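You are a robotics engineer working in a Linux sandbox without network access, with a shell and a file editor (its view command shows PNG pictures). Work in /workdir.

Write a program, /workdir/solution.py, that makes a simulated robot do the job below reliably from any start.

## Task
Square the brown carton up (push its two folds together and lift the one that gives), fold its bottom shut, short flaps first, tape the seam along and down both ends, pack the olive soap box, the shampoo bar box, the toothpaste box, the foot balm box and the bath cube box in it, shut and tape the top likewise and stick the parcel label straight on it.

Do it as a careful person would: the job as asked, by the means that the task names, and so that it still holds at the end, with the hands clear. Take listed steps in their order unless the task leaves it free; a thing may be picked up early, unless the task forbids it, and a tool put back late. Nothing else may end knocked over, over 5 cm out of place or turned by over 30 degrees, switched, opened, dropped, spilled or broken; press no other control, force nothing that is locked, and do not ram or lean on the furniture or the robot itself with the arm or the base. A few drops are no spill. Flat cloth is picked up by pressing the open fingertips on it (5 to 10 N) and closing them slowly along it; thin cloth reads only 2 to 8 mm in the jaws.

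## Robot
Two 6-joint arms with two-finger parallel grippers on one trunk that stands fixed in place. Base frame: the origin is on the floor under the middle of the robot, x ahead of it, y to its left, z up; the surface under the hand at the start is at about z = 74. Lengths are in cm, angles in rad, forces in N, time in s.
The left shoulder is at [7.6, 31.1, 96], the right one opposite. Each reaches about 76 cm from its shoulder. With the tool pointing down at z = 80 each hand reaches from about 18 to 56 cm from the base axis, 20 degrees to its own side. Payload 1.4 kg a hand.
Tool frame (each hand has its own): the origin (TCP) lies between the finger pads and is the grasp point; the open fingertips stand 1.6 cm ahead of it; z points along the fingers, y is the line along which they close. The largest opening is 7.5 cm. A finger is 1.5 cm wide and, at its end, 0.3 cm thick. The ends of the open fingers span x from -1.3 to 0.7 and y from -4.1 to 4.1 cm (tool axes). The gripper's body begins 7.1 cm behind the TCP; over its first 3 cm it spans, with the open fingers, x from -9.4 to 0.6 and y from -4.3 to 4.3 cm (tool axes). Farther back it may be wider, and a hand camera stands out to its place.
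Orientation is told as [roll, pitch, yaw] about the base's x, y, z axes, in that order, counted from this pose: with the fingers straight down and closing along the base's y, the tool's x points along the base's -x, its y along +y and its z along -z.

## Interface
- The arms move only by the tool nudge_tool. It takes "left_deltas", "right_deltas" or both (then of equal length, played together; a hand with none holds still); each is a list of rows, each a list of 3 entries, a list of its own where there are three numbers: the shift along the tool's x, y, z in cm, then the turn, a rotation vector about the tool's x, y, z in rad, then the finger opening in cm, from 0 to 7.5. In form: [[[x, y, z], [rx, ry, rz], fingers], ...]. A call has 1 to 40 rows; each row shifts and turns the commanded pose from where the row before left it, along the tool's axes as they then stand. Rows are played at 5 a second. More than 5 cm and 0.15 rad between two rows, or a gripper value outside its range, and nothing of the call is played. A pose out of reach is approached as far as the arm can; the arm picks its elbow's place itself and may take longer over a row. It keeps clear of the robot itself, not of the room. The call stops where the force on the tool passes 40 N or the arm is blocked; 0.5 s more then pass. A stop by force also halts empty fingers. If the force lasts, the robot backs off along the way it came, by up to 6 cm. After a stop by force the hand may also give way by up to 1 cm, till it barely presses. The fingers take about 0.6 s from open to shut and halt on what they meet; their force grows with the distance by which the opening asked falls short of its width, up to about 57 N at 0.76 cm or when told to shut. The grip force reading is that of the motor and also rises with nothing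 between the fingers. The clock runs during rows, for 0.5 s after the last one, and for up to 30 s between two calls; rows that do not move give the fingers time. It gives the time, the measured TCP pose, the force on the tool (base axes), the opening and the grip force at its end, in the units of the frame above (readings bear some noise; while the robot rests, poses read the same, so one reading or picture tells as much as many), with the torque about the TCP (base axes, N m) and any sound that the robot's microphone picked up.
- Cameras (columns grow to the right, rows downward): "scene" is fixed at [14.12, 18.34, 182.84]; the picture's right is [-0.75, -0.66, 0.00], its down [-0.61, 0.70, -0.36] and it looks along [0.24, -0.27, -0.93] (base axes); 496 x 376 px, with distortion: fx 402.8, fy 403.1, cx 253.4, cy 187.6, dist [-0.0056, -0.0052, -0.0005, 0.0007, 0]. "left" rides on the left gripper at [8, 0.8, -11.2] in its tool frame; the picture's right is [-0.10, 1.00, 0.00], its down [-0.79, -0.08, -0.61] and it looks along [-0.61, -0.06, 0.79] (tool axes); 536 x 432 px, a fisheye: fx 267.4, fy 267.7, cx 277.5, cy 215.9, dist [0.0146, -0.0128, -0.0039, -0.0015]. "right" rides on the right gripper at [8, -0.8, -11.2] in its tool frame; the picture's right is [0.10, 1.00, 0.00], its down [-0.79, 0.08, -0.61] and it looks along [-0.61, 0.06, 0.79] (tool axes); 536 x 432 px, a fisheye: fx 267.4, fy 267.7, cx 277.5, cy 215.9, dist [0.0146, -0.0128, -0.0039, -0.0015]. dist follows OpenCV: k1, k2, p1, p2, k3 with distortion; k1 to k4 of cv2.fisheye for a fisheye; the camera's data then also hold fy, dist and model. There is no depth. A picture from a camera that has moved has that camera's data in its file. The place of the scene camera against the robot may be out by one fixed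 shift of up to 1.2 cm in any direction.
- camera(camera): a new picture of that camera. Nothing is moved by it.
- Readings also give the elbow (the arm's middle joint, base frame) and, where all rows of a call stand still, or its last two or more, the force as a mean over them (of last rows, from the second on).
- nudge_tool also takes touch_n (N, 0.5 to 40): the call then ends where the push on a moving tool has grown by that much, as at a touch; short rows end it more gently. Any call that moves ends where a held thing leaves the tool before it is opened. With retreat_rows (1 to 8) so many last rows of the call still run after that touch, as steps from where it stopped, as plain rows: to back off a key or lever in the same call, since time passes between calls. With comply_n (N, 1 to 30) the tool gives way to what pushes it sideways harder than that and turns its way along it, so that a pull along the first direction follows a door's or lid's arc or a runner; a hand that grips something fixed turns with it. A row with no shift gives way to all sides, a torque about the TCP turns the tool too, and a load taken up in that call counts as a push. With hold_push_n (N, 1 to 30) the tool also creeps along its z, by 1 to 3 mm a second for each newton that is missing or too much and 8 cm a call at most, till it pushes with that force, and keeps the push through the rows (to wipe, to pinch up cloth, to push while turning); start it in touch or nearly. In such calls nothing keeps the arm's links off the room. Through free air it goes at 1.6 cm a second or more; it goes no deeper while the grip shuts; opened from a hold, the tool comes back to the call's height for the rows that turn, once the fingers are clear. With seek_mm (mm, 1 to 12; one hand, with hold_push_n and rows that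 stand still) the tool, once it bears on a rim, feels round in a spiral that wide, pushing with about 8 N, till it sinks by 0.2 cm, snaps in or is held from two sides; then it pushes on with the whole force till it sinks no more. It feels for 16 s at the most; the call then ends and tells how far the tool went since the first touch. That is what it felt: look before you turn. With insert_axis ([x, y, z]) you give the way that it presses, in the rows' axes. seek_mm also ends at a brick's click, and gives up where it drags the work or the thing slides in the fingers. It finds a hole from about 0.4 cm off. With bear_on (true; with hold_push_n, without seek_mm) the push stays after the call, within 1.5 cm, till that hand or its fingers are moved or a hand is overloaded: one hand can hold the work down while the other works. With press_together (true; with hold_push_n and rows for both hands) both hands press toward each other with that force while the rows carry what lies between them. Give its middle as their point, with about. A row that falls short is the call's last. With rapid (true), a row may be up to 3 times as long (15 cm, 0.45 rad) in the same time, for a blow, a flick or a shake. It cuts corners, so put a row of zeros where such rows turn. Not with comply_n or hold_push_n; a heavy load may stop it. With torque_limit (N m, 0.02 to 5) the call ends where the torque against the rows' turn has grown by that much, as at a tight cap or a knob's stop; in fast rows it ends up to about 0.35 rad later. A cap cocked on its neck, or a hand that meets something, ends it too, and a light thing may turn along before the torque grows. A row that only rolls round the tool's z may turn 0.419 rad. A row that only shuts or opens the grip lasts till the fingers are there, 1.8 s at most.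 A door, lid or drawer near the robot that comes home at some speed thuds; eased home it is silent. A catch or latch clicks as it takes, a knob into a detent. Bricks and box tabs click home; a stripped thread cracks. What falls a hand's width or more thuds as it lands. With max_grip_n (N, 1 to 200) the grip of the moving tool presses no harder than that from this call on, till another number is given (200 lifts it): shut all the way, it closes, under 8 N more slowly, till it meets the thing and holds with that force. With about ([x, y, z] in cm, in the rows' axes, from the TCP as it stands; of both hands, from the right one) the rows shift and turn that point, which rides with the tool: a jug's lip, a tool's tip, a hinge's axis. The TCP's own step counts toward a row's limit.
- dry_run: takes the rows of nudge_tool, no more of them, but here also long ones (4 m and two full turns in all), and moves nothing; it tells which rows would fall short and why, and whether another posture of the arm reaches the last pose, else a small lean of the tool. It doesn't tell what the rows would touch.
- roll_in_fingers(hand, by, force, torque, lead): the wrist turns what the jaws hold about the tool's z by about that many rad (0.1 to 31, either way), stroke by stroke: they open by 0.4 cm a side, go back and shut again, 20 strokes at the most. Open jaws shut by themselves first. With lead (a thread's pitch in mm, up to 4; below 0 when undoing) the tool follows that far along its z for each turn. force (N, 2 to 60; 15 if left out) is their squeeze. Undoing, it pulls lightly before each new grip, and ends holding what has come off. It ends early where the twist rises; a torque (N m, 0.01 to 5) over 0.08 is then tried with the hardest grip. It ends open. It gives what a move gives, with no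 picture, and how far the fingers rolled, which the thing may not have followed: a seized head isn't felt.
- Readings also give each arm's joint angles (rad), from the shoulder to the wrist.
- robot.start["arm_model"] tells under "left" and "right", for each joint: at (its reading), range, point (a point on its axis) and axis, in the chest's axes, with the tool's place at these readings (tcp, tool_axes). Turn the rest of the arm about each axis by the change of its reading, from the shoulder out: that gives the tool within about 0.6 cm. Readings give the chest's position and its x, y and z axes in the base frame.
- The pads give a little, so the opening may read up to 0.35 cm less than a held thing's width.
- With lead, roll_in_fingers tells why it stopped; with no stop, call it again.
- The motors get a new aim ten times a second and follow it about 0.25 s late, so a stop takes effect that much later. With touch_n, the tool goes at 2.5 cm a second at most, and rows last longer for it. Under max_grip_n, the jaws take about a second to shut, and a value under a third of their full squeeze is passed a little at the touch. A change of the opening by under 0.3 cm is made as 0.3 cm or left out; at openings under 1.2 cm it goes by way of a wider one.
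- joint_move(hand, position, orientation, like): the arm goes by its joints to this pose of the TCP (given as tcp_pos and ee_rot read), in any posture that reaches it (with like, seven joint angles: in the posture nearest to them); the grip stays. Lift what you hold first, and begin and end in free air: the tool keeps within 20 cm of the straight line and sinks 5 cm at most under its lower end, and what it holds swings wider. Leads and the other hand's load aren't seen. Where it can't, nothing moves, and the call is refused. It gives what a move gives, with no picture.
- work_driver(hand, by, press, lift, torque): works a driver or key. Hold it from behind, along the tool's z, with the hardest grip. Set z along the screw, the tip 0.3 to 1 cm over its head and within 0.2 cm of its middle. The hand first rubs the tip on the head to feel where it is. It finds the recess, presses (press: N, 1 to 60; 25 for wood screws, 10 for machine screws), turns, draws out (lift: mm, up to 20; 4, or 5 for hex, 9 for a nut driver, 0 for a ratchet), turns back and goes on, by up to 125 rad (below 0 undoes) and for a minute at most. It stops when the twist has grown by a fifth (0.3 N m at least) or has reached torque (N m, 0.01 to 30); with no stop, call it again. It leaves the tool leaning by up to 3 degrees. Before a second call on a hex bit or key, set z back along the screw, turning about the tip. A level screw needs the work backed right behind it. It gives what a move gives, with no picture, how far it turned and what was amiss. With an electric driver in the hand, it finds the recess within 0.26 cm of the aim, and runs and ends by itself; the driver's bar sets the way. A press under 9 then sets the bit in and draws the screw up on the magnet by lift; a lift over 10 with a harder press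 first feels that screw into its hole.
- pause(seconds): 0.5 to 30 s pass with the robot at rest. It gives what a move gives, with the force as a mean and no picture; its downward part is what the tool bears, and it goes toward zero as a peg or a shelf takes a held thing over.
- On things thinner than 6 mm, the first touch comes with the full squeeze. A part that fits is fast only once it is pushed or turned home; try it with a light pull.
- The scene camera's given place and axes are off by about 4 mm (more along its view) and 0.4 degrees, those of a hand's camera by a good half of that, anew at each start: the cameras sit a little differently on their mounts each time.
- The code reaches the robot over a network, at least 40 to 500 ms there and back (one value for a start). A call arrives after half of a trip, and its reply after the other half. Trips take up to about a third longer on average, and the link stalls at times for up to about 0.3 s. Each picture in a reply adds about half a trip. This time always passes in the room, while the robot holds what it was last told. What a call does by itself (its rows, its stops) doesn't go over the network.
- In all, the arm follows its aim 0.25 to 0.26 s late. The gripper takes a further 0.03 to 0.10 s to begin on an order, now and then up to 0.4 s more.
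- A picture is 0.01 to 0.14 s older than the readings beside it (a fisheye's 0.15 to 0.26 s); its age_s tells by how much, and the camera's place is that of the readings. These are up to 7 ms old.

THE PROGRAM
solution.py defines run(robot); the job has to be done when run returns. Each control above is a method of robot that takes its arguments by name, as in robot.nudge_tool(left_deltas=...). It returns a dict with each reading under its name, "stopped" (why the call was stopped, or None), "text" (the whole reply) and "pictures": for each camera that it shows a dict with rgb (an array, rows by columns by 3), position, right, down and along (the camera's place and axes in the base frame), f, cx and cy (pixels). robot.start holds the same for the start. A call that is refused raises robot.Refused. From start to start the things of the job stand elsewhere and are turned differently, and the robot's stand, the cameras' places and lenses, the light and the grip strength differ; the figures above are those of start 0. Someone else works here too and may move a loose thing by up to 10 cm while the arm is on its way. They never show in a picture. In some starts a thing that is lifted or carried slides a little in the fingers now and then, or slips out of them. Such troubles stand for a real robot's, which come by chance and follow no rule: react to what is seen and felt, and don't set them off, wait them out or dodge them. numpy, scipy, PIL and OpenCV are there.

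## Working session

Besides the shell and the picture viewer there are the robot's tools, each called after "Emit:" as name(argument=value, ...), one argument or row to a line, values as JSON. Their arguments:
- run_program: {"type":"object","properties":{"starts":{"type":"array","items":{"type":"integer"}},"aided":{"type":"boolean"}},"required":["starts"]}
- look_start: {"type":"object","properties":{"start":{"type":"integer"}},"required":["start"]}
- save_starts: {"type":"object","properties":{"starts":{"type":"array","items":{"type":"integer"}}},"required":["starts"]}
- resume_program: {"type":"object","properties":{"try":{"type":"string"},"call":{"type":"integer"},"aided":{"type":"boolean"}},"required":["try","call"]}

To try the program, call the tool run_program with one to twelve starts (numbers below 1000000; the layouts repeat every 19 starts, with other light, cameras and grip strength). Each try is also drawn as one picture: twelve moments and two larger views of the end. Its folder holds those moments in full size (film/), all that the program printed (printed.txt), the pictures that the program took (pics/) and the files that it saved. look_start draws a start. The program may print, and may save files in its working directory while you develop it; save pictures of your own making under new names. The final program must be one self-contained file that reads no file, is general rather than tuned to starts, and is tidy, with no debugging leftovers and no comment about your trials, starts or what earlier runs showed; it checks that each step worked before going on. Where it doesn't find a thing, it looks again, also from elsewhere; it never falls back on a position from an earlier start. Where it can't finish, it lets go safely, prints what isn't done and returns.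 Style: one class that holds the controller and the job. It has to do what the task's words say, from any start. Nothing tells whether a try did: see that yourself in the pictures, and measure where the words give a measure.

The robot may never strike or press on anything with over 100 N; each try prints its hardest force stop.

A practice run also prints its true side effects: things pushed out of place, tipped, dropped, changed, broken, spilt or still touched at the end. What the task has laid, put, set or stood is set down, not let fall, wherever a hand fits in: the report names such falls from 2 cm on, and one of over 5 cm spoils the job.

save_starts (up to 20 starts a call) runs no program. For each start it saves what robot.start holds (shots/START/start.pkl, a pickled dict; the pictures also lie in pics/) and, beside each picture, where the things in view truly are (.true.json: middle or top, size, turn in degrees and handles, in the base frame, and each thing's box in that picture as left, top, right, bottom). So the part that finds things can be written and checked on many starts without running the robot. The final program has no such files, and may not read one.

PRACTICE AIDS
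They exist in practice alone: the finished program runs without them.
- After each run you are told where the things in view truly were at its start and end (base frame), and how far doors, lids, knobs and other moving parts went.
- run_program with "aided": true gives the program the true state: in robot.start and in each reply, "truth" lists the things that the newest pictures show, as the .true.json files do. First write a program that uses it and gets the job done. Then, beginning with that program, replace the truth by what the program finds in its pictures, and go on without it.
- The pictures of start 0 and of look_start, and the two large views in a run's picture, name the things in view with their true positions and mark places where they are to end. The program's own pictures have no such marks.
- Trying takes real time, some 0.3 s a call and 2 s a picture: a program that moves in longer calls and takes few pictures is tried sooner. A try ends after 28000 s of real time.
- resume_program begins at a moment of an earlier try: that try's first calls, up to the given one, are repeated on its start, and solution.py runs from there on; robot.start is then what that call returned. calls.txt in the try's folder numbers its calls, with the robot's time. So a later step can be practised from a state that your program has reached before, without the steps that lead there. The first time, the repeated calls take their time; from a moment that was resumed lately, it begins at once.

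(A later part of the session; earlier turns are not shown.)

Emit:
run_program(
  starts=[317,302,319,329,333,336,337,338,339,341,349,347],
  aided=true,
)

```text
start 317: the program ran to its end; ended at 1236 s after 462 calls; force stops 0; side effects: kit carton left top is still touched; kit carton right top is still touched; picture: runs/101_start317/film.png
truly, at the start (base frame, cm): brown carton middle [44.2, -6.5, 74.2], turned -82.0 degrees; olive soap box middle [48.7, 33.0, 75.5], turned -101.0 degrees; brown carton inside top [39.8, -7.1, 82.3], turned -82.0 degrees; shampoo bar box middle [38.2, 35.6, 75.5], turned -175.0 degrees; toothpaste box middle [44.3, 16.3, 75.5], turned 161.0 degrees; foot balm box middle [66.6, -17.0, 75.8], turned 125.0 degrees; bath cube box middle [66.2, 1.9, 75.6], turned -72.0 degrees; parcel label middle [68.5, -32.9, 81.5], turned -111.0 degrees; brown carton right bottom flap middle [38.5, -27.0, 74.5], turned to -0.0 degrees (shut 90.0, open 0.0); brown carton left bottom flap middle [35.1, -4.3, 74.8], turned to 0.0 degrees (shut 90.0, open 0.0); brown carton back bottom flap middle [37.6, -23.6, 75.1], turned to 0.0 degrees (shut 90.0, open 0.0); brown carton left wall middle [43.7, -3.0, 74.8], turned to 2.0 degrees (shut 90.0, open 0.0); brown carton front bottom flap middle [35.2, -7.8, 74.2], turned to 0.0 degrees (shut 90.0, open 0.0); blue tape gun middle [54.1, -52.8, 76.9], turned 7.0 degrees; brown carton back wall middle [46.6, -22.3, 75.1], turned to 178.0 degrees (shut 90.0, open 0.0); brown carton left top flap middle [52.4, -1.7, 74.8], turned to 0.0 degrees (shut 90.0, open 0.0)
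truly, at the end (base frame, cm): brown carton middle [49.4, -3.4, 79.2], turned -89.0 degrees; brown carton inside top [41.3, -3.5, 74.8], turned -89.0 degrees; toothpaste box middle [45.0, -4.1, 79.5], turned 90.0 degrees; foot balm box middle [38.1, -10.6, 76.5], turned 179.0 degrees; bath cube box middle [38.6, -2.6, 76.2], turned -92.0 degrees; parcel label middle [68.5, -32.9, 81.5], turned -111.0 degrees; brown carton right top flap middle [41.3, -11.4, 82.7], turned to 107.8 degrees (shut 90.0, open 0.0); brown carton left top flap middle [41.2, 4.2, 82.7], turned to 107.7 degrees (shut 90.0, open 0.0); brown carton right wall middle [41.4, -15.3, 79.2], turned to 89.2 degrees (shut 90.0, open 0.0); brown carton left wall middle [41.1, 8.1, 79.2], turned to 89.2 degrees (shut 90.0, open 0.0); brown carton front top flap middle [49.4, -3.4, 88.4], turned to 0.2 degrees (shut 90.0, open 0.0); brown carton right bottom flap middle [41.3, -11.2, 74.6], turned to 89.8 degrees (shut 90.0, open 0.0); brown carton back wall middle [33.1, -3.8, 79.2], turned to 90.8 degrees (shut 90.0, open 0.0); brown carton back top flap middle [33.0, -3.8, 88.4], turned to -1.2 degrees (shut 90.0, open 0.0); brown carton front bottom flap middle [45.4, -3.4, 74.2], turned to 90.1 degrees (shut 90.0, open 0.0); brown carton back bottom flap middle [37.1, -3.7, 74.2], turned to 90.1 degrees (shut 90.0, open 0.0)
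truly, parts that move: brown carton right bottom flap turns from 90 (shut) to 0 (open) degrees: -0 at the start, -0 to 162.5 on the way, 89.8 at the end; brown carton left bottom flap turns from 90 (shut) to 0 (open) degrees: 0 at the start, -0.2 to 162 on the way, 90 at the end; brown carton back bottom flap turns from 90 (shut) to 0 (open) degrees: 0 at the start, -5.5 to 90.8 on the way, 90.1 at the end; brown carton left wall turns from 90 (shut) to 0 (open) degrees: 2 at the start, 2 to 134.6 on the way, 89.2 at the end; brown carton front bottom flap turns from 90 (shut) to 0 (open) degrees: 0 at the start, -5 to 90.7 on the way, 90.1 at the end; brown carton back wall turns from 90 (shut) to 0 (open) degrees: 178 at the start, 45.4 to 178 on the way, 90.8 at the end; brown carton left top flap turns from 90 (shut) to 0 (open) degrees: 0 at the start, -0.6 to 107.7 on the way, 107.7 at the end; brown carton front top flap turns from 90 (shut) to 0 (open) degrees: 0 at the start, -0.7 to 4.8 on the way, 0.2 at the end
trouble room 67 the toothpaste box is not in the fingers
trouble room 108 the foot balm box has slipped out of the fingers
trouble fold2 426 a short flap does not go in
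trouble fold2 435 a short flap does not go in
trouble fold2 444 a short flap does not go in
trouble fold2 453 a short flap does not go in
trouble fold2 462 a short flap does not go in
gave up fold2

start 302: the program ran to its end; ended at 1563 s after 616 calls; force stops 0; side effects: tape gun is still touched; picture: runs/101_start302/film.png
truly, at the start (base frame, cm): brown carton middle [44.0, -7.0, 74.2], turned -90.0 degrees; olive soap box middle [37.2, 25.6, 75.5], turned -82.0 degrees; brown carton inside top [39.5, -7.0, 82.3], turned -90.0 degrees; shampoo bar box middle [47.0, 14.9, 75.5], turned 52.0 degrees; toothpaste box middle [51.0, 26.6, 75.5], turned 82.0 degrees; foot balm box middle [61.7, 2.4, 75.8], turned -160.0 degrees; bath cube box middle [64.6, 19.1, 75.6], turned -110.0 degrees; parcel label middle [66.0, -35.0, 81.5], turned -90.0 degrees; blue tape gun middle [46.9, -48.6, 76.9], turned 10.0 degrees; brown carton right bottom flap middle [35.3, -26.5, 74.5], turned to -0.0 degrees (shut 90.0, open 0.0); brown carton right wall middle [44.0, -26.5, 74.5], turned to 2.0 degrees (shut 90.0, open 0.0); brown carton back bottom flap middle [34.9, -23.0, 75.1], turned to 0.0 degrees (shut 90.0, open 0.0); brown carton back wall middle [44.0, -23.0, 75.1], turned to 178.0 degrees (shut 90.0, open 0.0); brown carton back top flap middle [53.1, -23.0, 75.1], turned to 0.0 degrees (shut 90.0, open 0.0); label feeder middle [68.6, -35.0, 77.7], turned -90.0 degrees
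truly, at the end (base frame, cm): brown carton middle [50.6, 12.9, 79.2], turned -22.0 degrees; parcel label middle [66.0, -35.0, 81.5], turned -90.0 degrees; blue tape gun middle [42.5, -49.6, 83.7], turned 21.0 degrees; label feeder middle [68.6, -35.0, 77.7], turned -90.0 degrees
truly, parts that move: brown carton right bottom flap turns from 90 (shut) to 0 (open) degrees: -0 at the start, -0 to 161.8 on the way, 89.8 at the end; brown carton right wall turns from 90 (shut) to 0 (open) degrees: 2 at the start, 2 to 133.5 on the way, 89.7 at the end; brown carton back bottom flap turns from 90 (shut) to 0 (open) degrees: 0 at the start, -5.7 to 90.8 on the way, 90 at the end; brown carton back wall turns from 90 (shut) to 0 (open) degrees: 178 at the start, 46.5 to 178 on the way, 90.3 at the end; brown carton back top flap turns from 90 (shut) to 0 (open) degrees: 0 at the start, -7.5 to 90.3 on the way, 90.3 at the end; brown carton left bottom flap turns from 90 (shut) to 0 (open) degrees: 0 at the start, -0.2 to 161 on the way, 94.1 at the end; brown carton front bottom flap turns from 90 (shut) to 0 (open) degrees: 0 at the start, -4.3 to 90.8 on the way, 90 at the end; brown carton left wall turns from 90 (shut) to 0 (open) degrees: 2 at the start, 2 to 133.5 on the way, 89.7 at the end
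trouble room 102 the foot balm box has slipped out of the fingers
trouble room 115 the foot balm box has slipped out of the fingers
trouble tape2 534 the tape does not lie along the seam and down both ends
trouble tape2 568 the right arm does not reach far enough
trouble tape2 584 the right arm does not reach far enough
trouble tape2 600 the right arm does not reach far enough
trouble tape2 616 the right arm does not reach far enough
gave up tape2

start 319: the program ran to its end; ended at 480 s after 170 calls; force stops 0; side effects: none; picture: runs/101_start319/film.png
truly, at the start (base frame, cm): brown carton middle [24.6, -18.1, 74.2], turned -129.0 degrees; olive soap box middle [62.6, -17.4, 75.5], turned -175.0 degrees; brown carton inside top [21.1, -15.3, 82.3], turned -129.0 degrees; shampoo bar box middle [39.0, 9.3, 75.5], turned 115.0 degrees; toothpaste box middle [49.9, 3.3, 75.5], turned -65.0 degrees; foot balm box middle [69.1, -4.3, 75.8], turned -19.0 degrees; bath cube box middle [42.8, -8.5, 75.6], turned 92.0 degrees; parcel label middle [28.3, -47.1, 81.5], turned -149.0 degrees; brown carton front top flap middle [31.7, -23.8, 74.2], turned to 0.0 degrees (shut 90.0, open 0.0); brown carton left top flap middle [33.6, -20.8, 74.8], turned to 0.0 degrees (shut 90.0, open 0.0); brown carton back top flap middle [21.7, -36.2, 75.1], turned to 0.0 degrees (shut 90.0, open 0.0); brown carton left wall middle [26.8, -15.3, 74.8], turned to 2.0 degrees (shut 90.0, open 0.0); label feeder middle [29.7, -49.4, 77.7], turned -149.0 degrees; brown carton back wall middle [14.6, -30.5, 75.1], turned to 178.0 degrees (shut 90.0, open 0.0); brown carton left bottom flap middle [20.0, -9.9, 74.8], turned to 0.0 degrees (shut 90.0, open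 0.0); brown carton front bottom flap middle [17.5, -12.3, 74.2], turned to 0.0 degrees (shut 90.0, open 0.0)
truly, at the end (base frame, cm): brown carton middle [32.2, -2.4, 87.1], turned -80.0 degrees; olive soap box middle [61.7, 16.9, 75.5], turned 167.0 degrees; brown carton inside top [40.2, -0.9, 91.6], turned -80.0 degrees; shampoo bar box middle [57.6, 26.9, 75.5], turned 177.0 degrees; toothpaste box middle [66.9, 9.4, 75.5], turned -19.0 degrees; foot balm box middle [66.9, -0.6, 75.8], turned -26.0 degrees; bath cube box middle [52.4, 19.5, 75.6], turned 167.0 degrees; parcel label middle [28.3, -47.1, 81.5], turned -149.0 degrees; blue tape gun middle [3.9, -55.5, 76.9], turned -54.0 degrees; label feeder middle [29.7, -49.4, 77.7], turned -149.0 degrees
truly, parts that move: brown carton front top flap turns from 90 (shut) to 0 (open) degrees: 0 at the start, 0 to 0 on the way, 0 at the end; brown carton left top flap turns from 90 (shut) to 0 (open) degrees: 0 at the start, -0.8 to 0 on the way, -0.8 at the end; brown carton back top flap turns from 90 (shut) to 0 (open) degrees: 0 at the start, 0 to 0.5 on the way, 0.5 at the end; brown carton left wall turns from 90 (shut) to 0 (open) degrees: 2 at the start, 2 to 96.2 on the way, 53.5 at the end; brown carton back wall turns from 90 (shut) to 0 (open) degrees: 178 at the start, 83.8 to 178 on the way, 126.5 at the end; brown carton left bottom flap turns from 90 (shut) to 0 (open) degrees: 0 at the start, -0.3 to 0 on the way, -0.3 at the end; brown carton front bottom flap turns from 90 (shut) to 0 (open) degrees: 0 at the start, 0 to 0 on the way, 0 at the end; brown carton back bottom flap turns from 90 (shut) to 0 (open) degrees: 0 at the start, -4.3 to 0 on the way, -1.4 at the end
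trouble room 64 the shampoo bar box is not in the fingers
trouble open 166 the carton is not in a shape that can be made out
trouble open 167 the carton is not in a shape that can be made out
trouble open 168 the carton is not in a shape that can be made out
trouble open 169 the carton is not in a shape that can be made out
trouble open 170 the carton is not in a shape that can be made out
gave up open

start 329: the program ran to its end; ended at 1293 s after 558 calls; force stops 0; side effects: none; picture: runs/101_start329/film.png
truly, at the start (base frame, cm): brown carton middle [47.4, -10.2, 74.2], turned -113.0 degrees; olive soap box middle [32.1, 18.6, 75.5], turned 82.0 degrees; brown carton inside top [43.3, -8.5, 82.3], turned -113.0 degrees; shampoo bar box middle [45.4, 20.6, 75.5], turned -57.0 degrees; toothpaste box middle [60.6, 16.3, 75.5], turned 8.0 degrees; foot balm box middle [68.0, -8.0, 75.8], turned 33.0 degrees; bath cube box middle [45.4, 34.0, 75.6], turned 52.0 degrees; parcel label middle [72.0, -36.4, 81.5], turned -106.0 degrees; blue tape gun middle [44.6, -49.2, 76.9], turned 7.0 degrees; brown carton right wall middle [39.9, -28.2, 74.5], turned to 2.0 degrees (shut 90.0, open 0.0); brown carton right top flap middle [47.9, -31.5, 74.5], turned to -0.0 degrees (shut 90.0, open 0.0); brown carton right bottom flap middle [31.8, -24.8, 74.5], turned to -0.0 degrees (shut 90.0, open 0.0); brown carton back wall middle [41.2, -24.9, 75.1], turned to 178.0 degrees (shut 90.0, open 0.0); brown carton back top flap middle [49.7, -28.5, 75.1], turned to 0.0 degrees (shut 90.0, open 0.0); brown carton back bottom flap middle [32.8, -21.4, 75.1], turned to 0.0 degrees (shut 90.0, open 0.0)
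truly, at the end (base frame, cm): brown carton middle [43.9, -0.2, 79.2], turned -34.0 degrees; parcel label middle [41.6, -4.6, 84.5], turned -124.0 degrees
truly, parts that move: brown carton right wall turns from 90 (shut) to 0 (open) degrees: 2 at the start, 2 to 133.8 on the way, 89.3 at the end; brown carton right top flap turns from 90 (shut) to 0 (open) degrees: -0 at the start, -0 to 112.5 on the way, 90 at the end; brown carton right bottom flap turns from 90 (shut) to 0 (open) degrees: -0 at the start, -0.6 to 161 on the way, 89.7 at the end; brown carton back wall turns from 90 (shut) to 0 (open) degrees: 178 at the start, 46.2 to 178 on the way, 90.7 at the end; brown carton back top flap turns from 90 (shut) to 0 (open) degrees: 0 at the start, -7.8 to 90.3 on the way, 90.2 at the end; brown carton back bottom flap turns from 90 (shut) to 0 (open) degrees: 0 at the start, -5.3 to 90.8 on the way, 90 at the end; brown carton left bottom flap turns from 90 (shut) to 0 (open) degrees: 0 at the start, 0 to 161.7 on the way, 90 at the end; brown carton front bottom flap turns from 90 (shut) to 0 (open) degrees: 0 at the start, -8.5 to 90.8 on the way, 90 at the end
done

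start 333: the program ran to its end; ended at 1438 s after 562 calls; force stops 0; side effects: none; picture: runs/101_start333/film.png
truly, at the start (base frame, cm): brown carton middle [49.0, -12.0, 74.2], turned -90.0 degrees; olive soap box middle [67.0, -5.3, 75.5], turned 80.0 degrees; brown carton inside top [44.5, -12.0, 82.3], turned -90.0 degrees; shampoo bar box middle [41.2, 14.7, 75.5], turned -173.0 degrees; toothpaste box middle [39.0, 27.4, 75.5], turned -172.0 degrees; foot balm box middle [71.0, 13.0, 75.8], turned 151.0 degrees; bath cube box middle [59.7, 20.7, 75.6], turned 161.0 degrees; parcel label middle [71.0, -40.0, 81.5], turned -90.0 degrees; brown carton front bottom flap middle [39.9, -12.0, 74.2], turned to 0.0 degrees (shut 90.0, open 0.0); brown carton left bottom flap middle [40.3, -8.5, 74.8], turned to 0.0 degrees (shut 90.0, open 0.0); brown carton back bottom flap middle [39.9, -28.0, 75.1], turned to 0.0 degrees (shut 90.0, open 0.0); brown carton left wall middle [49.0, -8.5, 74.8], turned to 2.0 degrees (shut 90.0, open 0.0); brown carton back wall middle [49.0, -28.0, 75.1], turned to 178.0 degrees (shut 90.0, open 0.0); brown carton left top flap middle [57.7, -8.5, 74.8], turned to 0.0 degrees (shut 90.0, open 0.0); brown carton front top flap middle [58.1, -12.0, 74.2], turned to 0.0 degrees (shut 90.0, open 0.0); brown carton back top flap middle [58.1, -28.0, 75.1], turned to 0.0 degrees (shut 90.0, open 0.0)
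truly, at the end (base frame, cm): brown carton middle [44.0, -0.1, 79.2], turned -34.0 degrees; parcel label middle [42.4, -4.1, 84.5], turned -124.0 degrees
truly, parts that move: brown carton front bottom flap turns from 90 (shut) to 0 (open) degrees: 0 at the start, -4.6 to 90.8 on the way, 90.1 at the end; brown carton left bottom flap turns from 90 (shut) to 0 (open) degrees: 0 at the start, 0 to 160.4 on the way, 90 at the end; brown carton back bottom flap turns from 90 (shut) to 0 (open) degrees: 0 at the start, -5.5 to 90.8 on the way, 90 at the end; brown carton left wall turns from 90 (shut) to 0 (open) degrees: 2 at the start, 2 to 133 on the way, 90 at the end; brown carton back wall turns from 90 (shut) to 0 (open) degrees: 178 at the start, 47 to 178 on the way, 90 at the end; brown carton left top flap turns from 90 (shut) to 0 (open) degrees: 0 at the start, -1.5 to 162 on the way, 98.5 at the end; brown carton front top flap turns from 90 (shut) to 0 (open) degrees: 0 at the start, -0.2 to 91.1 on the way, 90.3 at the end; brown carton back top flap turns from 90 (shut) to 0 (open) degrees: 0 at the start, -5.7 to 90.3 on the way, 90.2 at the end
trouble label 558 the carton is not in a shape that can be made out
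trouble label 559 the carton is not in a shape that can be made out
trouble label 560 the carton is not in a shape that can be made out
trouble label 561 the carton is not in a shape that can be made out
trouble label 562 the carton is not in a shape that can be made out
gave up label

start 336: the program ran to its end; ended at 1513 s after 574 calls; force stops 0; side effects: none; picture: runs/101_start336/film.png
truly, at the start (base frame, cm): brown carton middle [44.2, -6.5, 74.2], turned -82.0 degrees; olive soap box middle [48.7, 33.0, 75.5], turned -101.0 degrees; brown carton inside top [39.8, -7.1, 82.3], turned -82.0 degrees; shampoo bar box middle [38.2, 35.6, 75.5], turned -175.0 degrees; toothpaste box middle [44.3, 16.3, 75.5], turned 161.0 degrees; foot balm box middle [66.6, -17.0, 75.8], turned 125.0 degrees; bath cube box middle [66.2, 1.9, 75.6], turned -72.0 degrees; parcel label middle [68.5, -32.9, 81.5], turned -111.0 degrees; brown carton front bottom flap middle [35.2, -7.8, 74.2], turned to 0.0 degrees (shut 90.0, open 0.0); brown carton left bottom flap middle [35.1, -4.3, 74.8], turned to 0.0 degrees (shut 90.0, open 0.0); brown carton back bottom flap middle [37.6, -23.6, 75.1], turned to 0.0 degrees (shut 90.0, open 0.0); brown carton left wall middle [43.7, -3.0, 74.8], turned to 2.0 degrees (shut 90.0, open 0.0); brown carton back wall middle [46.6, -22.3, 75.1], turned to 178.0 degrees (shut 90.0, open 0.0); brown carton left top flap middle [52.4, -1.7, 74.8], turned to 0.0 degrees (shut 90.0, open 0.0); brown carton front top flap middle [53.3, -5.1, 74.2], turned to 0.0 degrees (shut 90.0, open 0.0); brown carton back top flap middle [55.6, -20.9, 75.1], turned to 0.0 degrees (shut 90.0, open 0.0)
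truly, at the end (base frame, cm): brown carton middle [49.0, 13.5, 79.2], turned -22.0 degrees; parcel label middle [48.1, 8.1, 84.5], turned -114.0 degrees
truly, parts that move: brown carton front bottom flap turns from 90 (shut) to 0 (open) degrees: 0 at the start, -4.7 to 90.6 on the way, 90 at the end; brown carton left bottom flap turns from 90 (shut) to 0 (open) degrees: 0 at the start, -0.5 to 162.1 on the way, 89.9 at the end; brown carton back bottom flap turns from 90 (shut) to 0 (open) degrees: 0 at the start, -5.7 to 90.6 on the way, 90 at the end; brown carton left wall turns from 90 (shut) to 0 (open) degrees: 2 at the start, 2 to 134.9 on the way, 88.1 at the end; brown carton back wall turns from 90 (shut) to 0 (open) degrees: 178 at the start, 45.1 to 178 on the way, 91.9 at the end; brown carton left top flap turns from 90 (shut) to 0 (open) degrees: 0 at the start, -1 to 161.3 on the way, 96.8 at the end; brown carton front top flap turns from 90 (shut) to 0 (open) degrees: 0 at the start, 0 to 90.6 on the way, 90.3 at the end; brown carton back top flap turns from 90 (shut) to 0 (open) degrees: 0 at the start, -6.7 to 90.3 on the way, 90.2 at the end
trouble p4 360 the bath cube box is not in the fingers
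done

start 337: the program ran to its end; ended at 1496 s after 665 calls; force stops 0; side effects: none; picture: runs/101_start337/film.png
truly, at the start (base frame, cm): brown carton middle [28.6, -7.9, 74.2], turned -62.0 degrees; olive soap box middle [51.8, 2.5, 75.5], turned 100.0 degrees; brown carton inside top [24.6, -10.0, 82.3], turned -62.0 degrees; shampoo bar box middle [23.8, 9.3, 75.5], turned 96.0 degrees; toothpaste box middle [31.4, 21.0, 75.5], turned 179.0 degrees; foot balm box middle [55.9, -17.0, 75.8], turned 84.0 degrees; bath cube box middle [48.5, 13.4, 75.6], turned -47.0 degrees; parcel label middle [62.7, -35.2, 81.5], turned -93.0 degrees; brown carton back wall middle [36.0, -22.1, 75.1], turned to 178.0 degrees (shut 90.0, open 0.0); brown carton back bottom flap middle [27.9, -26.3, 75.1], turned to 0.0 degrees (shut 90.0, open 0.0); brown carton back top flap middle [44.1, -17.8, 75.1], turned to 0.0 degrees (shut 90.0, open 0.0); brown carton front bottom flap middle [20.5, -12.2, 74.2], turned to 0.0 degrees (shut 90.0, open 0.0); brown carton left wall middle [26.9, -4.8, 74.8], turned to 2.0 degrees (shut 90.0, open 0.0); brown carton front top flap middle [36.7, -3.7, 74.2], turned to 0.0 degrees (shut 90.0, open 0.0); brown carton left bottom flap middle [19.2, -8.9, 74.8], turned to 0.0 degrees (shut 90.0, open 0.0); brown carton left top flap middle [34.7, -0.8, 74.8], turned to 0.0 degrees (shut 90.0, open 0.0)
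truly, at the end (base frame, cm): brown carton middle [43.8, 0.0, 79.2], turned -33.0 degrees; parcel label middle [41.6, -4.2, 84.5], turned -123.0 degrees; blue tape gun middle [41.2, -47.1, 76.9], turned -1.0 degrees
truly, parts that move: brown carton back wall turns from 90 (shut) to 0 (open) degrees: 178 at the start, 46.7 to 178 on the way, 90.6 at the end; brown carton back bottom flap turns from 90 (shut) to 0 (open) degrees: 0 at the start, -5 to 90.7 on the way, 90 at the end; brown carton back top flap turns from 90 (shut) to 0 (open) degrees: 0 at the start, -6.8 to 90.3 on the way, 90.2 at the end; brown carton front bottom flap turns from 90 (shut) to 0 (open) degrees: 0 at the start, -7.6 to 90.7 on the way, 90 at the end; brown carton left wall turns from 90 (shut) to 0 (open) degrees: 2 at the start, 2 to 133.3 on the way, 89.4 at the end; brown carton front top flap turns from 90 (shut) to 0 (open) degrees: 0 at the start, -0.7 to 90.6 on the way, 90.3 at the end; brown carton left bottom flap turns from 90 (shut) to 0 (open) degrees: 0 at the start, -0.1 to 160.3 on the way, 90 at the end; brown carton left top flap turns from 90 (shut) to 0 (open) degrees: 0 at the start, -1 to 157.7 on the way, 95.8 at the end
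trouble room 69 the shampoo bar box has slipped out of the fingers
trouble tape1 264 the tape does not lie along the seam and down both ends
done

start 338: the program ran to its end; ended at 502 s after 176 calls; force stops 0; side effects: none; picture: runs/101_start338/film.png
truly, at the start (base frame, cm): brown carton middle [24.6, -18.1, 74.2], turned -129.0 degrees; olive soap box middle [62.6, -17.4, 75.5], turned -175.0 degrees; brown carton inside top [21.1, -15.3, 82.3], turned -129.0 degrees; shampoo bar box middle [39.0, 9.3, 75.5], turned 115.0 degrees; toothpaste box middle [49.9, 3.3, 75.5], turned -65.0 degrees; foot balm box middle [69.1, -4.3, 75.8], turned -19.0 degrees; bath cube box middle [42.8, -8.5, 75.6], turned 92.0 degrees; parcel label middle [28.3, -47.1, 81.5], turned -149.0 degrees; brown carton left top flap middle [33.6, -20.8, 74.8], turned to 0.0 degrees (shut 90.0, open 0.0); brown carton front top flap middle [31.7, -23.8, 74.2], turned to 0.0 degrees (shut 90.0, open 0.0); brown carton left wall middle [26.8, -15.3, 74.8], turned to 2.0 degrees (shut 90.0, open 0.0); brown carton back top flap middle [21.7, -36.2, 75.1], turned to 0.0 degrees (shut 90.0, open 0.0); brown carton back wall middle [14.6, -30.5, 75.1], turned to 178.0 degrees (shut 90.0, open 0.0); brown carton left bottom flap middle [20.0, -9.9, 74.8], turned to 0.0 degrees (shut 90.0, open 0.0); brown carton front bottom flap middle [17.5, -12.3, 74.2], turned to 0.0 degrees (shut 90.0, open 0.0); label feeder middle [29.7, -49.4, 77.7], turned -149.0 degrees
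truly, at the end (base frame, cm): brown carton middle [32.2, -2.3, 87.1], turned -80.0 degrees; olive soap box middle [61.8, 16.9, 75.5], turned 137.0 degrees; brown carton inside top [40.2, -0.9, 91.6], turned -80.0 degrees; shampoo bar box middle [64.1, 4.0, 76.8], turned 32.0 degrees; toothpaste box middle [59.8, 27.0, 75.5], turned -34.0 degrees; foot balm box middle [69.0, 11.9, 75.8], turned -18.0 degrees; bath cube box middle [52.4, 21.8, 75.6], turned 169.0 degrees; parcel label middle [28.3, -47.1, 81.5], turned -149.0 degrees; blue tape gun middle [3.9, -55.5, 76.9], turned -54.0 degrees; label feeder middle [29.7, -49.4, 77.7], turned -149.0 degrees
truly, parts that move: brown carton left top flap turns from 90 (shut) to 0 (open) degrees: 0 at the start, -1 to 0 on the way, -1 at the end; brown carton front top flap turns from 90 (shut) to 0 (open) degrees: 0 at the start, 0 to 3.5 on the way, 1.4 at the end; brown carton left wall turns from 90 (shut) to 0 (open) degrees: 2 at the start, 2 to 97.1 on the way, 54 at the end; brown carton back top flap turns from 90 (shut) to 0 (open) degrees: 0 at the start, 0 to 0.6 on the way, 0.6 at the end; brown carton back wall turns from 90 (shut) to 0 (open) degrees: 178 at the start, 82.9 to 178 on the way, 126 at the end; brown carton left bottom flap turns from 90 (shut) to 0 (open) degrees: 0 at the start, 0 to 0 on the way, -0 at the end; brown carton front bottom flap turns from 90 (shut) to 0 (open) degrees: 0 at the start, 0 to 0.1 on the way, 0.1 at the end; brown carton back bottom flap turns from 90 (shut) to 0 (open) degrees: 0 at the start, -4 to 0 on the way, -1.4 at the end
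trouble room 81 the left arm does not reach far enough
trouble open 172 the carton is not in a shape that can be made out
trouble open 173 the carton is not in a shape that can be made out
trouble open 174 the carton is not in a shape that can be made out
trouble open 175 the carton is not in a shape that can be made out
trouble open 176 the carton is not in a shape that can be made out
gave up open

start 339: the program ran to its end; ended at 1476 s after 547 calls; force stops 0; side effects: none; picture: runs/101_start339/film.png
truly, at the start (base frame, cm): brown carton middle [48.9, 7.1, 74.2], turned -80.0 degrees; olive soap box middle [66.8, 31.8, 75.5], turned 117.0 degrees; brown carton inside top [44.5, 6.3, 82.3], turned -80.0 degrees; shampoo bar box middle [42.0, 42.5, 75.5], turned -154.0 degrees; toothpaste box middle [71.0, 17.3, 75.5], turned 75.0 degrees; foot balm box middle [37.4, 22.2, 75.8], turned -80.0 degrees; bath cube box middle [47.0, 28.3, 75.6], turned -98.0 degrees; parcel label middle [74.5, -27.7, 81.5], turned -102.0 degrees; brown carton front bottom flap middle [39.9, 5.4, 74.2], turned to 0.0 degrees (shut 90.0, open 0.0); brown carton left bottom flap middle [39.7, 8.9, 74.8], turned to 0.0 degrees (shut 90.0, open 0.0); brown carton back bottom flap middle [42.8, -10.3, 75.1], turned to 0.0 degrees (shut 90.0, open 0.0); brown carton left wall middle [48.2, 10.5, 74.8], turned to 2.0 degrees (shut 90.0, open 0.0); brown carton back wall middle [51.8, -8.7, 75.1], turned to 178.0 degrees (shut 90.0, open 0.0); brown carton left top flap middle [56.8, 12.1, 74.8], turned to 0.0 degrees (shut 90.0, open 0.0); brown carton front top flap middle [57.9, 8.7, 74.2], turned to 0.0 degrees (shut 90.0, open 0.0); brown carton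 back top flap middle [60.8, -7.0, 75.1], turned to 0.0 degrees (shut 90.0, open 0.0)
truly, at the end (base frame, cm): brown carton middle [44.8, -0.1, 79.2], turned -33.0 degrees; parcel label middle [42.5, -4.6, 84.5], turned -123.0 degrees
truly, parts that move: brown carton front bottom flap turns from 90 (shut) to 0 (open) degrees: 0 at the start, -4.2 to 90.6 on the way, 90 at the end; brown carton left bottom flap turns from 90 (shut) to 0 (open) degrees: 0 at the start, 0 to 162.3 on the way, 89.9 at the end; brown carton back bottom flap turns from 90 (shut) to 0 (open) degrees: 0 at the start, -5.5 to 90.7 on the way, 90 at the end; brown carton left wall turns from 90 (shut) to 0 (open) degrees: 2 at the start, 2 to 134 on the way, 91 at the end; brown carton back wall turns from 90 (shut) to 0 (open) degrees: 178 at the start, 46 to 178 on the way, 89 at the end; brown carton left top flap turns from 90 (shut) to 0 (open) degrees: 0 at the start, -1.5 to 162.2 on the way, 98.6 at the end; brown carton front top flap turns from 90 (shut) to 0 (open) degrees: 0 at the start, 0 to 91 on the way, 90.3 at the end; brown carton back top flap turns from 90 (shut) to 0 (open) degrees: 0 at the start, -6.2 to 90.3 on the way, 90.2 at the end
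done

start 341: the program ran to its end; ended at 1325 s after 555 calls; force stops 0; side effects: none; picture: runs/101_start341/film.png
truly, at the start (base frame, cm): brown carton middle [29.0, -17.0, 74.2], turned -90.0 degrees; olive soap box middle [19.8, 8.0, 75.5], turned 22.0 degrees; brown carton inside top [24.5, -17.0, 82.3], turned -90.0 degrees; shampoo bar box middle [48.9, 11.4, 75.5], turned -55.0 degrees; toothpaste box middle [22.4, 17.0, 75.5], turned 14.0 degrees; foot balm box middle [52.3, -9.2, 75.8], turned -37.0 degrees; bath cube box middle [38.0, 0.4, 75.6], turned 54.0 degrees; parcel label middle [51.0, -45.0, 81.5], turned -90.0 degrees; brown carton back wall middle [29.0, -33.0, 75.1], turned to 178.0 degrees (shut 90.0, open 0.0); brown carton back top flap middle [38.1, -33.0, 75.1], turned to 0.0 degrees (shut 90.0, open 0.0); brown carton back bottom flap middle [19.9, -33.0, 75.1], turned to 0.0 degrees (shut 90.0, open 0.0); brown carton front top flap middle [38.1, -17.0, 74.2], turned to 0.0 degrees (shut 90.0, open 0.0); brown carton left wall middle [29.0, -13.5, 74.8], turned to 2.0 degrees (shut 90.0, open 0.0); brown carton left top flap middle [37.7, -13.5, 74.8], turned to 0.0 degrees (shut 90.0, open 0.0); brown carton front bottom flap middle [19.9, -17.0, 74.2], turned to 0.0 degrees (shut 90.0, open 0.0); brown carton left bottom flap middle [20.3, -13.5, 74.8], turned to 0.0 degrees (shut 90.0, open 0.0)
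truly, at the end (base frame, cm): brown carton middle [43.7, -0.2, 79.2], turned -34.0 degrees; parcel label middle [41.5, -4.5, 84.5], turned -124.0 degrees; blue tape gun middle [31.5, -58.7, 76.9], turned 8.0 degrees
truly, parts that move: brown carton back wall turns from 90 (shut) to 0 (open) degrees: 178 at the start, 47.5 to 178 on the way, 91.7 at the end; brown carton back top flap turns from 90 (shut) to 0 (open) degrees: 0 at the start, -6 to 90.3 on the way, 90.2 at the end; brown carton back bottom flap turns from 90 (shut) to 0 (open) degrees: 0 at the start, -3.3 to 90.7 on the way, 90 at the end; brown carton front top flap turns from 90 (shut) to 0 (open) degrees: 0 at the start, -0.4 to 90.5 on the way, 90.3 at the end; brown carton left wall turns from 90 (shut) to 0 (open) degrees: 2 at the start, 2 to 132.5 on the way, 88.3 at the end; brown carton left top flap turns from 90 (shut) to 0 (open) degrees: 0 at the start, -1.2 to 156.6 on the way, 95.1 at the end; brown carton front bottom flap turns from 90 (shut) to 0 (open) degrees: 0 at the start, -8.9 to 90.8 on the way, 90 at the end; brown carton left bottom flap turns from 90 (shut) to 0 (open) degrees: 0 at the start, -0.2 to 161.9 on the way, 89.9 at the end
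done

start 349: the program ran to its end; ended at 1391 s after 598 calls; force stops 0; side effects: none; picture: runs/101_start349/film.png
truly, at the start (base frame, cm): brown carton middle [34.0, -2.0, 74.2], turned -90.0 degrees; olive soap box middle [21.1, 14.8, 75.5], turned 146.0 degrees; brown carton inside top [29.5, -2.0, 82.3], turned -90.0 degrees; shampoo bar box middle [34.6, 37.7, 75.5], turned 32.0 degrees; toothpaste box middle [46.9, 18.1, 75.5], turned 171.0 degrees; foot balm box middle [52.9, 4.9, 75.8], turned 54.0 degrees; bath cube box middle [50.2, 37.0, 75.6], turned -21.0 degrees; parcel label middle [56.0, -30.0, 81.5], turned -90.0 degrees; brown carton front bottom flap middle [24.9, -2.0, 74.2], turned to 0.0 degrees (shut 90.0, open 0.0); brown carton left bottom flap middle [25.3, 1.5, 74.8], turned to 0.0 degrees (shut 90.0, open 0.0); brown carton back bottom flap middle [24.9, -18.0, 75.1], turned to 0.0 degrees (shut 90.0, open 0.0); brown carton left wall middle [34.0, 1.5, 74.8], turned to 2.0 degrees (shut 90.0, open 0.0); brown carton back wall middle [34.0, -18.0, 75.1], turned to 178.0 degrees (shut 90.0, open 0.0); brown carton left top flap middle [42.7, 1.5, 74.8], turned to 0.0 degrees (shut 90.0, open 0.0); brown carton front top flap middle [43.1, -2.0, 74.2], turned to 0.0 degrees (shut 90.0, open 0.0); brown carton back top flap middle [43.1, -18.0, 75.1], turned to 0.0 degrees (shut 90.0, open 0.0)
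truly, at the end (base frame, cm): brown carton middle [43.6, 0.0, 79.2], turned -34.0 degrees; parcel label middle [40.7, -4.0, 84.5], turned -124.0 degrees; blue tape gun middle [36.5, -43.7, 76.9], turned 10.0 degrees
truly, parts that move: brown carton front bottom flap turns from 90 (shut) to 0 (open) degrees: 0 at the start, -4.1 to 90.6 on the way, 90 at the end; brown carton left bottom flap turns from 90 (shut) to 0 (open) degrees: 0 at the start, -0.9 to 161.8 on the way, 89.9 at the end; brown carton back bottom flap turns from 90 (shut) to 0 (open) degrees: 0 at the start, -2 to 90.6 on the way, 90 at the end; brown carton left wall turns from 90 (shut) to 0 (open) degrees: 2 at the start, 2 to 134.8 on the way, 88.3 at the end; brown carton back wall turns from 90 (shut) to 0 (open) degrees: 178 at the start, 45.2 to 178 on the way, 91.7 at the end; brown carton left top flap turns from 90 (shut) to 0 (open) degrees: 0 at the start, -0.4 to 161.9 on the way, 98.4 at the end; brown carton front top flap turns from 90 (shut) to 0 (open) degrees: 0 at the start, -0.4 to 90.6 on the way, 90.3 at the end; brown carton back top flap turns from 90 (shut) to 0 (open) degrees: 0 at the start, -6.9 to 90.4 on the way, 90.2 at the end
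trouble room 78 the toothpaste box has slipped out of the fingers
trouble p1 293 the shampoo bar box has slipped out of the fingers
trouble p4 380 the bath cube box has slipped out of the fingers
done

start 347: the program ran to its end; ended at 1490 s after 564 calls; force stops 0; side effects: none; picture: runs/101_start347/film.png
truly, at the start (base frame, cm): brown carton middle [44.0, -12.0, 74.2], turned -90.0 degrees; olive soap box middle [44.8, 6.3, 75.5], turned -65.0 degrees; brown carton inside top [39.5, -12.0, 82.3], turned -90.0 degrees; shampoo bar box middle [37.7, 28.2, 75.5], turned -122.0 degrees; toothpaste box middle [54.5, 16.3, 75.5], turned 179.0 degrees; foot balm box middle [66.4, 9.1, 75.8], turned 12.0 degrees; bath cube box middle [59.9, 25.6, 75.6], turned 12.0 degrees; parcel label middle [72.4, -41.0, 81.5], turned -62.0 degrees; brown carton front bottom flap middle [34.9, -12.0, 74.2], turned to 0.0 degrees (shut 90.0, open 0.0); brown carton left bottom flap middle [35.3, -8.5, 74.8], turned to 0.0 degrees (shut 90.0, open 0.0); brown carton back bottom flap middle [34.9, -28.0, 75.1], turned to 0.0 degrees (shut 90.0, open 0.0); brown carton left wall middle [44.0, -8.5, 74.8], turned to 2.0 degrees (shut 90.0, open 0.0); brown carton back wall middle [44.0, -28.0, 75.1], turned to 178.0 degrees (shut 90.0, open 0.0); brown carton left top flap middle [52.7, -8.5, 74.8], turned to 0.0 degrees (shut 90.0, open 0.0); brown carton front top flap middle [53.1, -12.0, 74.2], turned to 0.0 degrees (shut 90.0, open 0.0); brown carton back top flap middle [53.1, -28.0, 75.1], turned to 0.0 degrees (shut 90.0, open 0.0)
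truly, at the end (base frame, cm): brown carton middle [45.7, -0.7, 79.2], turned -35.0 degrees; parcel label middle [42.5, -4.6, 84.5], turned 55.0 degrees
truly, parts that move: brown carton front bottom flap turns from 90 (shut) to 0 (open) degrees: 0 at the start, -4.4 to 90.8 on the way, 90 at the end; brown carton left bottom flap turns from 90 (shut) to 0 (open) degrees: 0 at the start, -0.7 to 161.4 on the way, 90 at the end; brown carton back bottom flap turns from 90 (shut) to 0 (open) degrees: 0 at the start, -6.1 to 90.8 on the way, 90 at the end; brown carton left wall turns from 90 (shut) to 0 (open) degrees: 2 at the start, 2 to 134 on the way, 90.2 at the end; brown carton back wall turns from 90 (shut) to 0 (open) degrees: 178 at the start, 46 to 178 on the way, 89.8 at the end; brown carton left top flap turns from 90 (shut) to 0 (open) degrees: 0 at the start, -1.2 to 161.9 on the way, 98.5 at the end; brown carton front top flap turns from 90 (shut) to 0 (open) degrees: 0 at the start, -0.5 to 91 on the way, 90.2 at the end; brown carton back top flap turns from 90 (shut) to 0 (open) degrees: 0 at the start, -6.5 to 90.3 on the way, 90.2 at the end
trouble room 82 the foot balm box has been moved
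done
```

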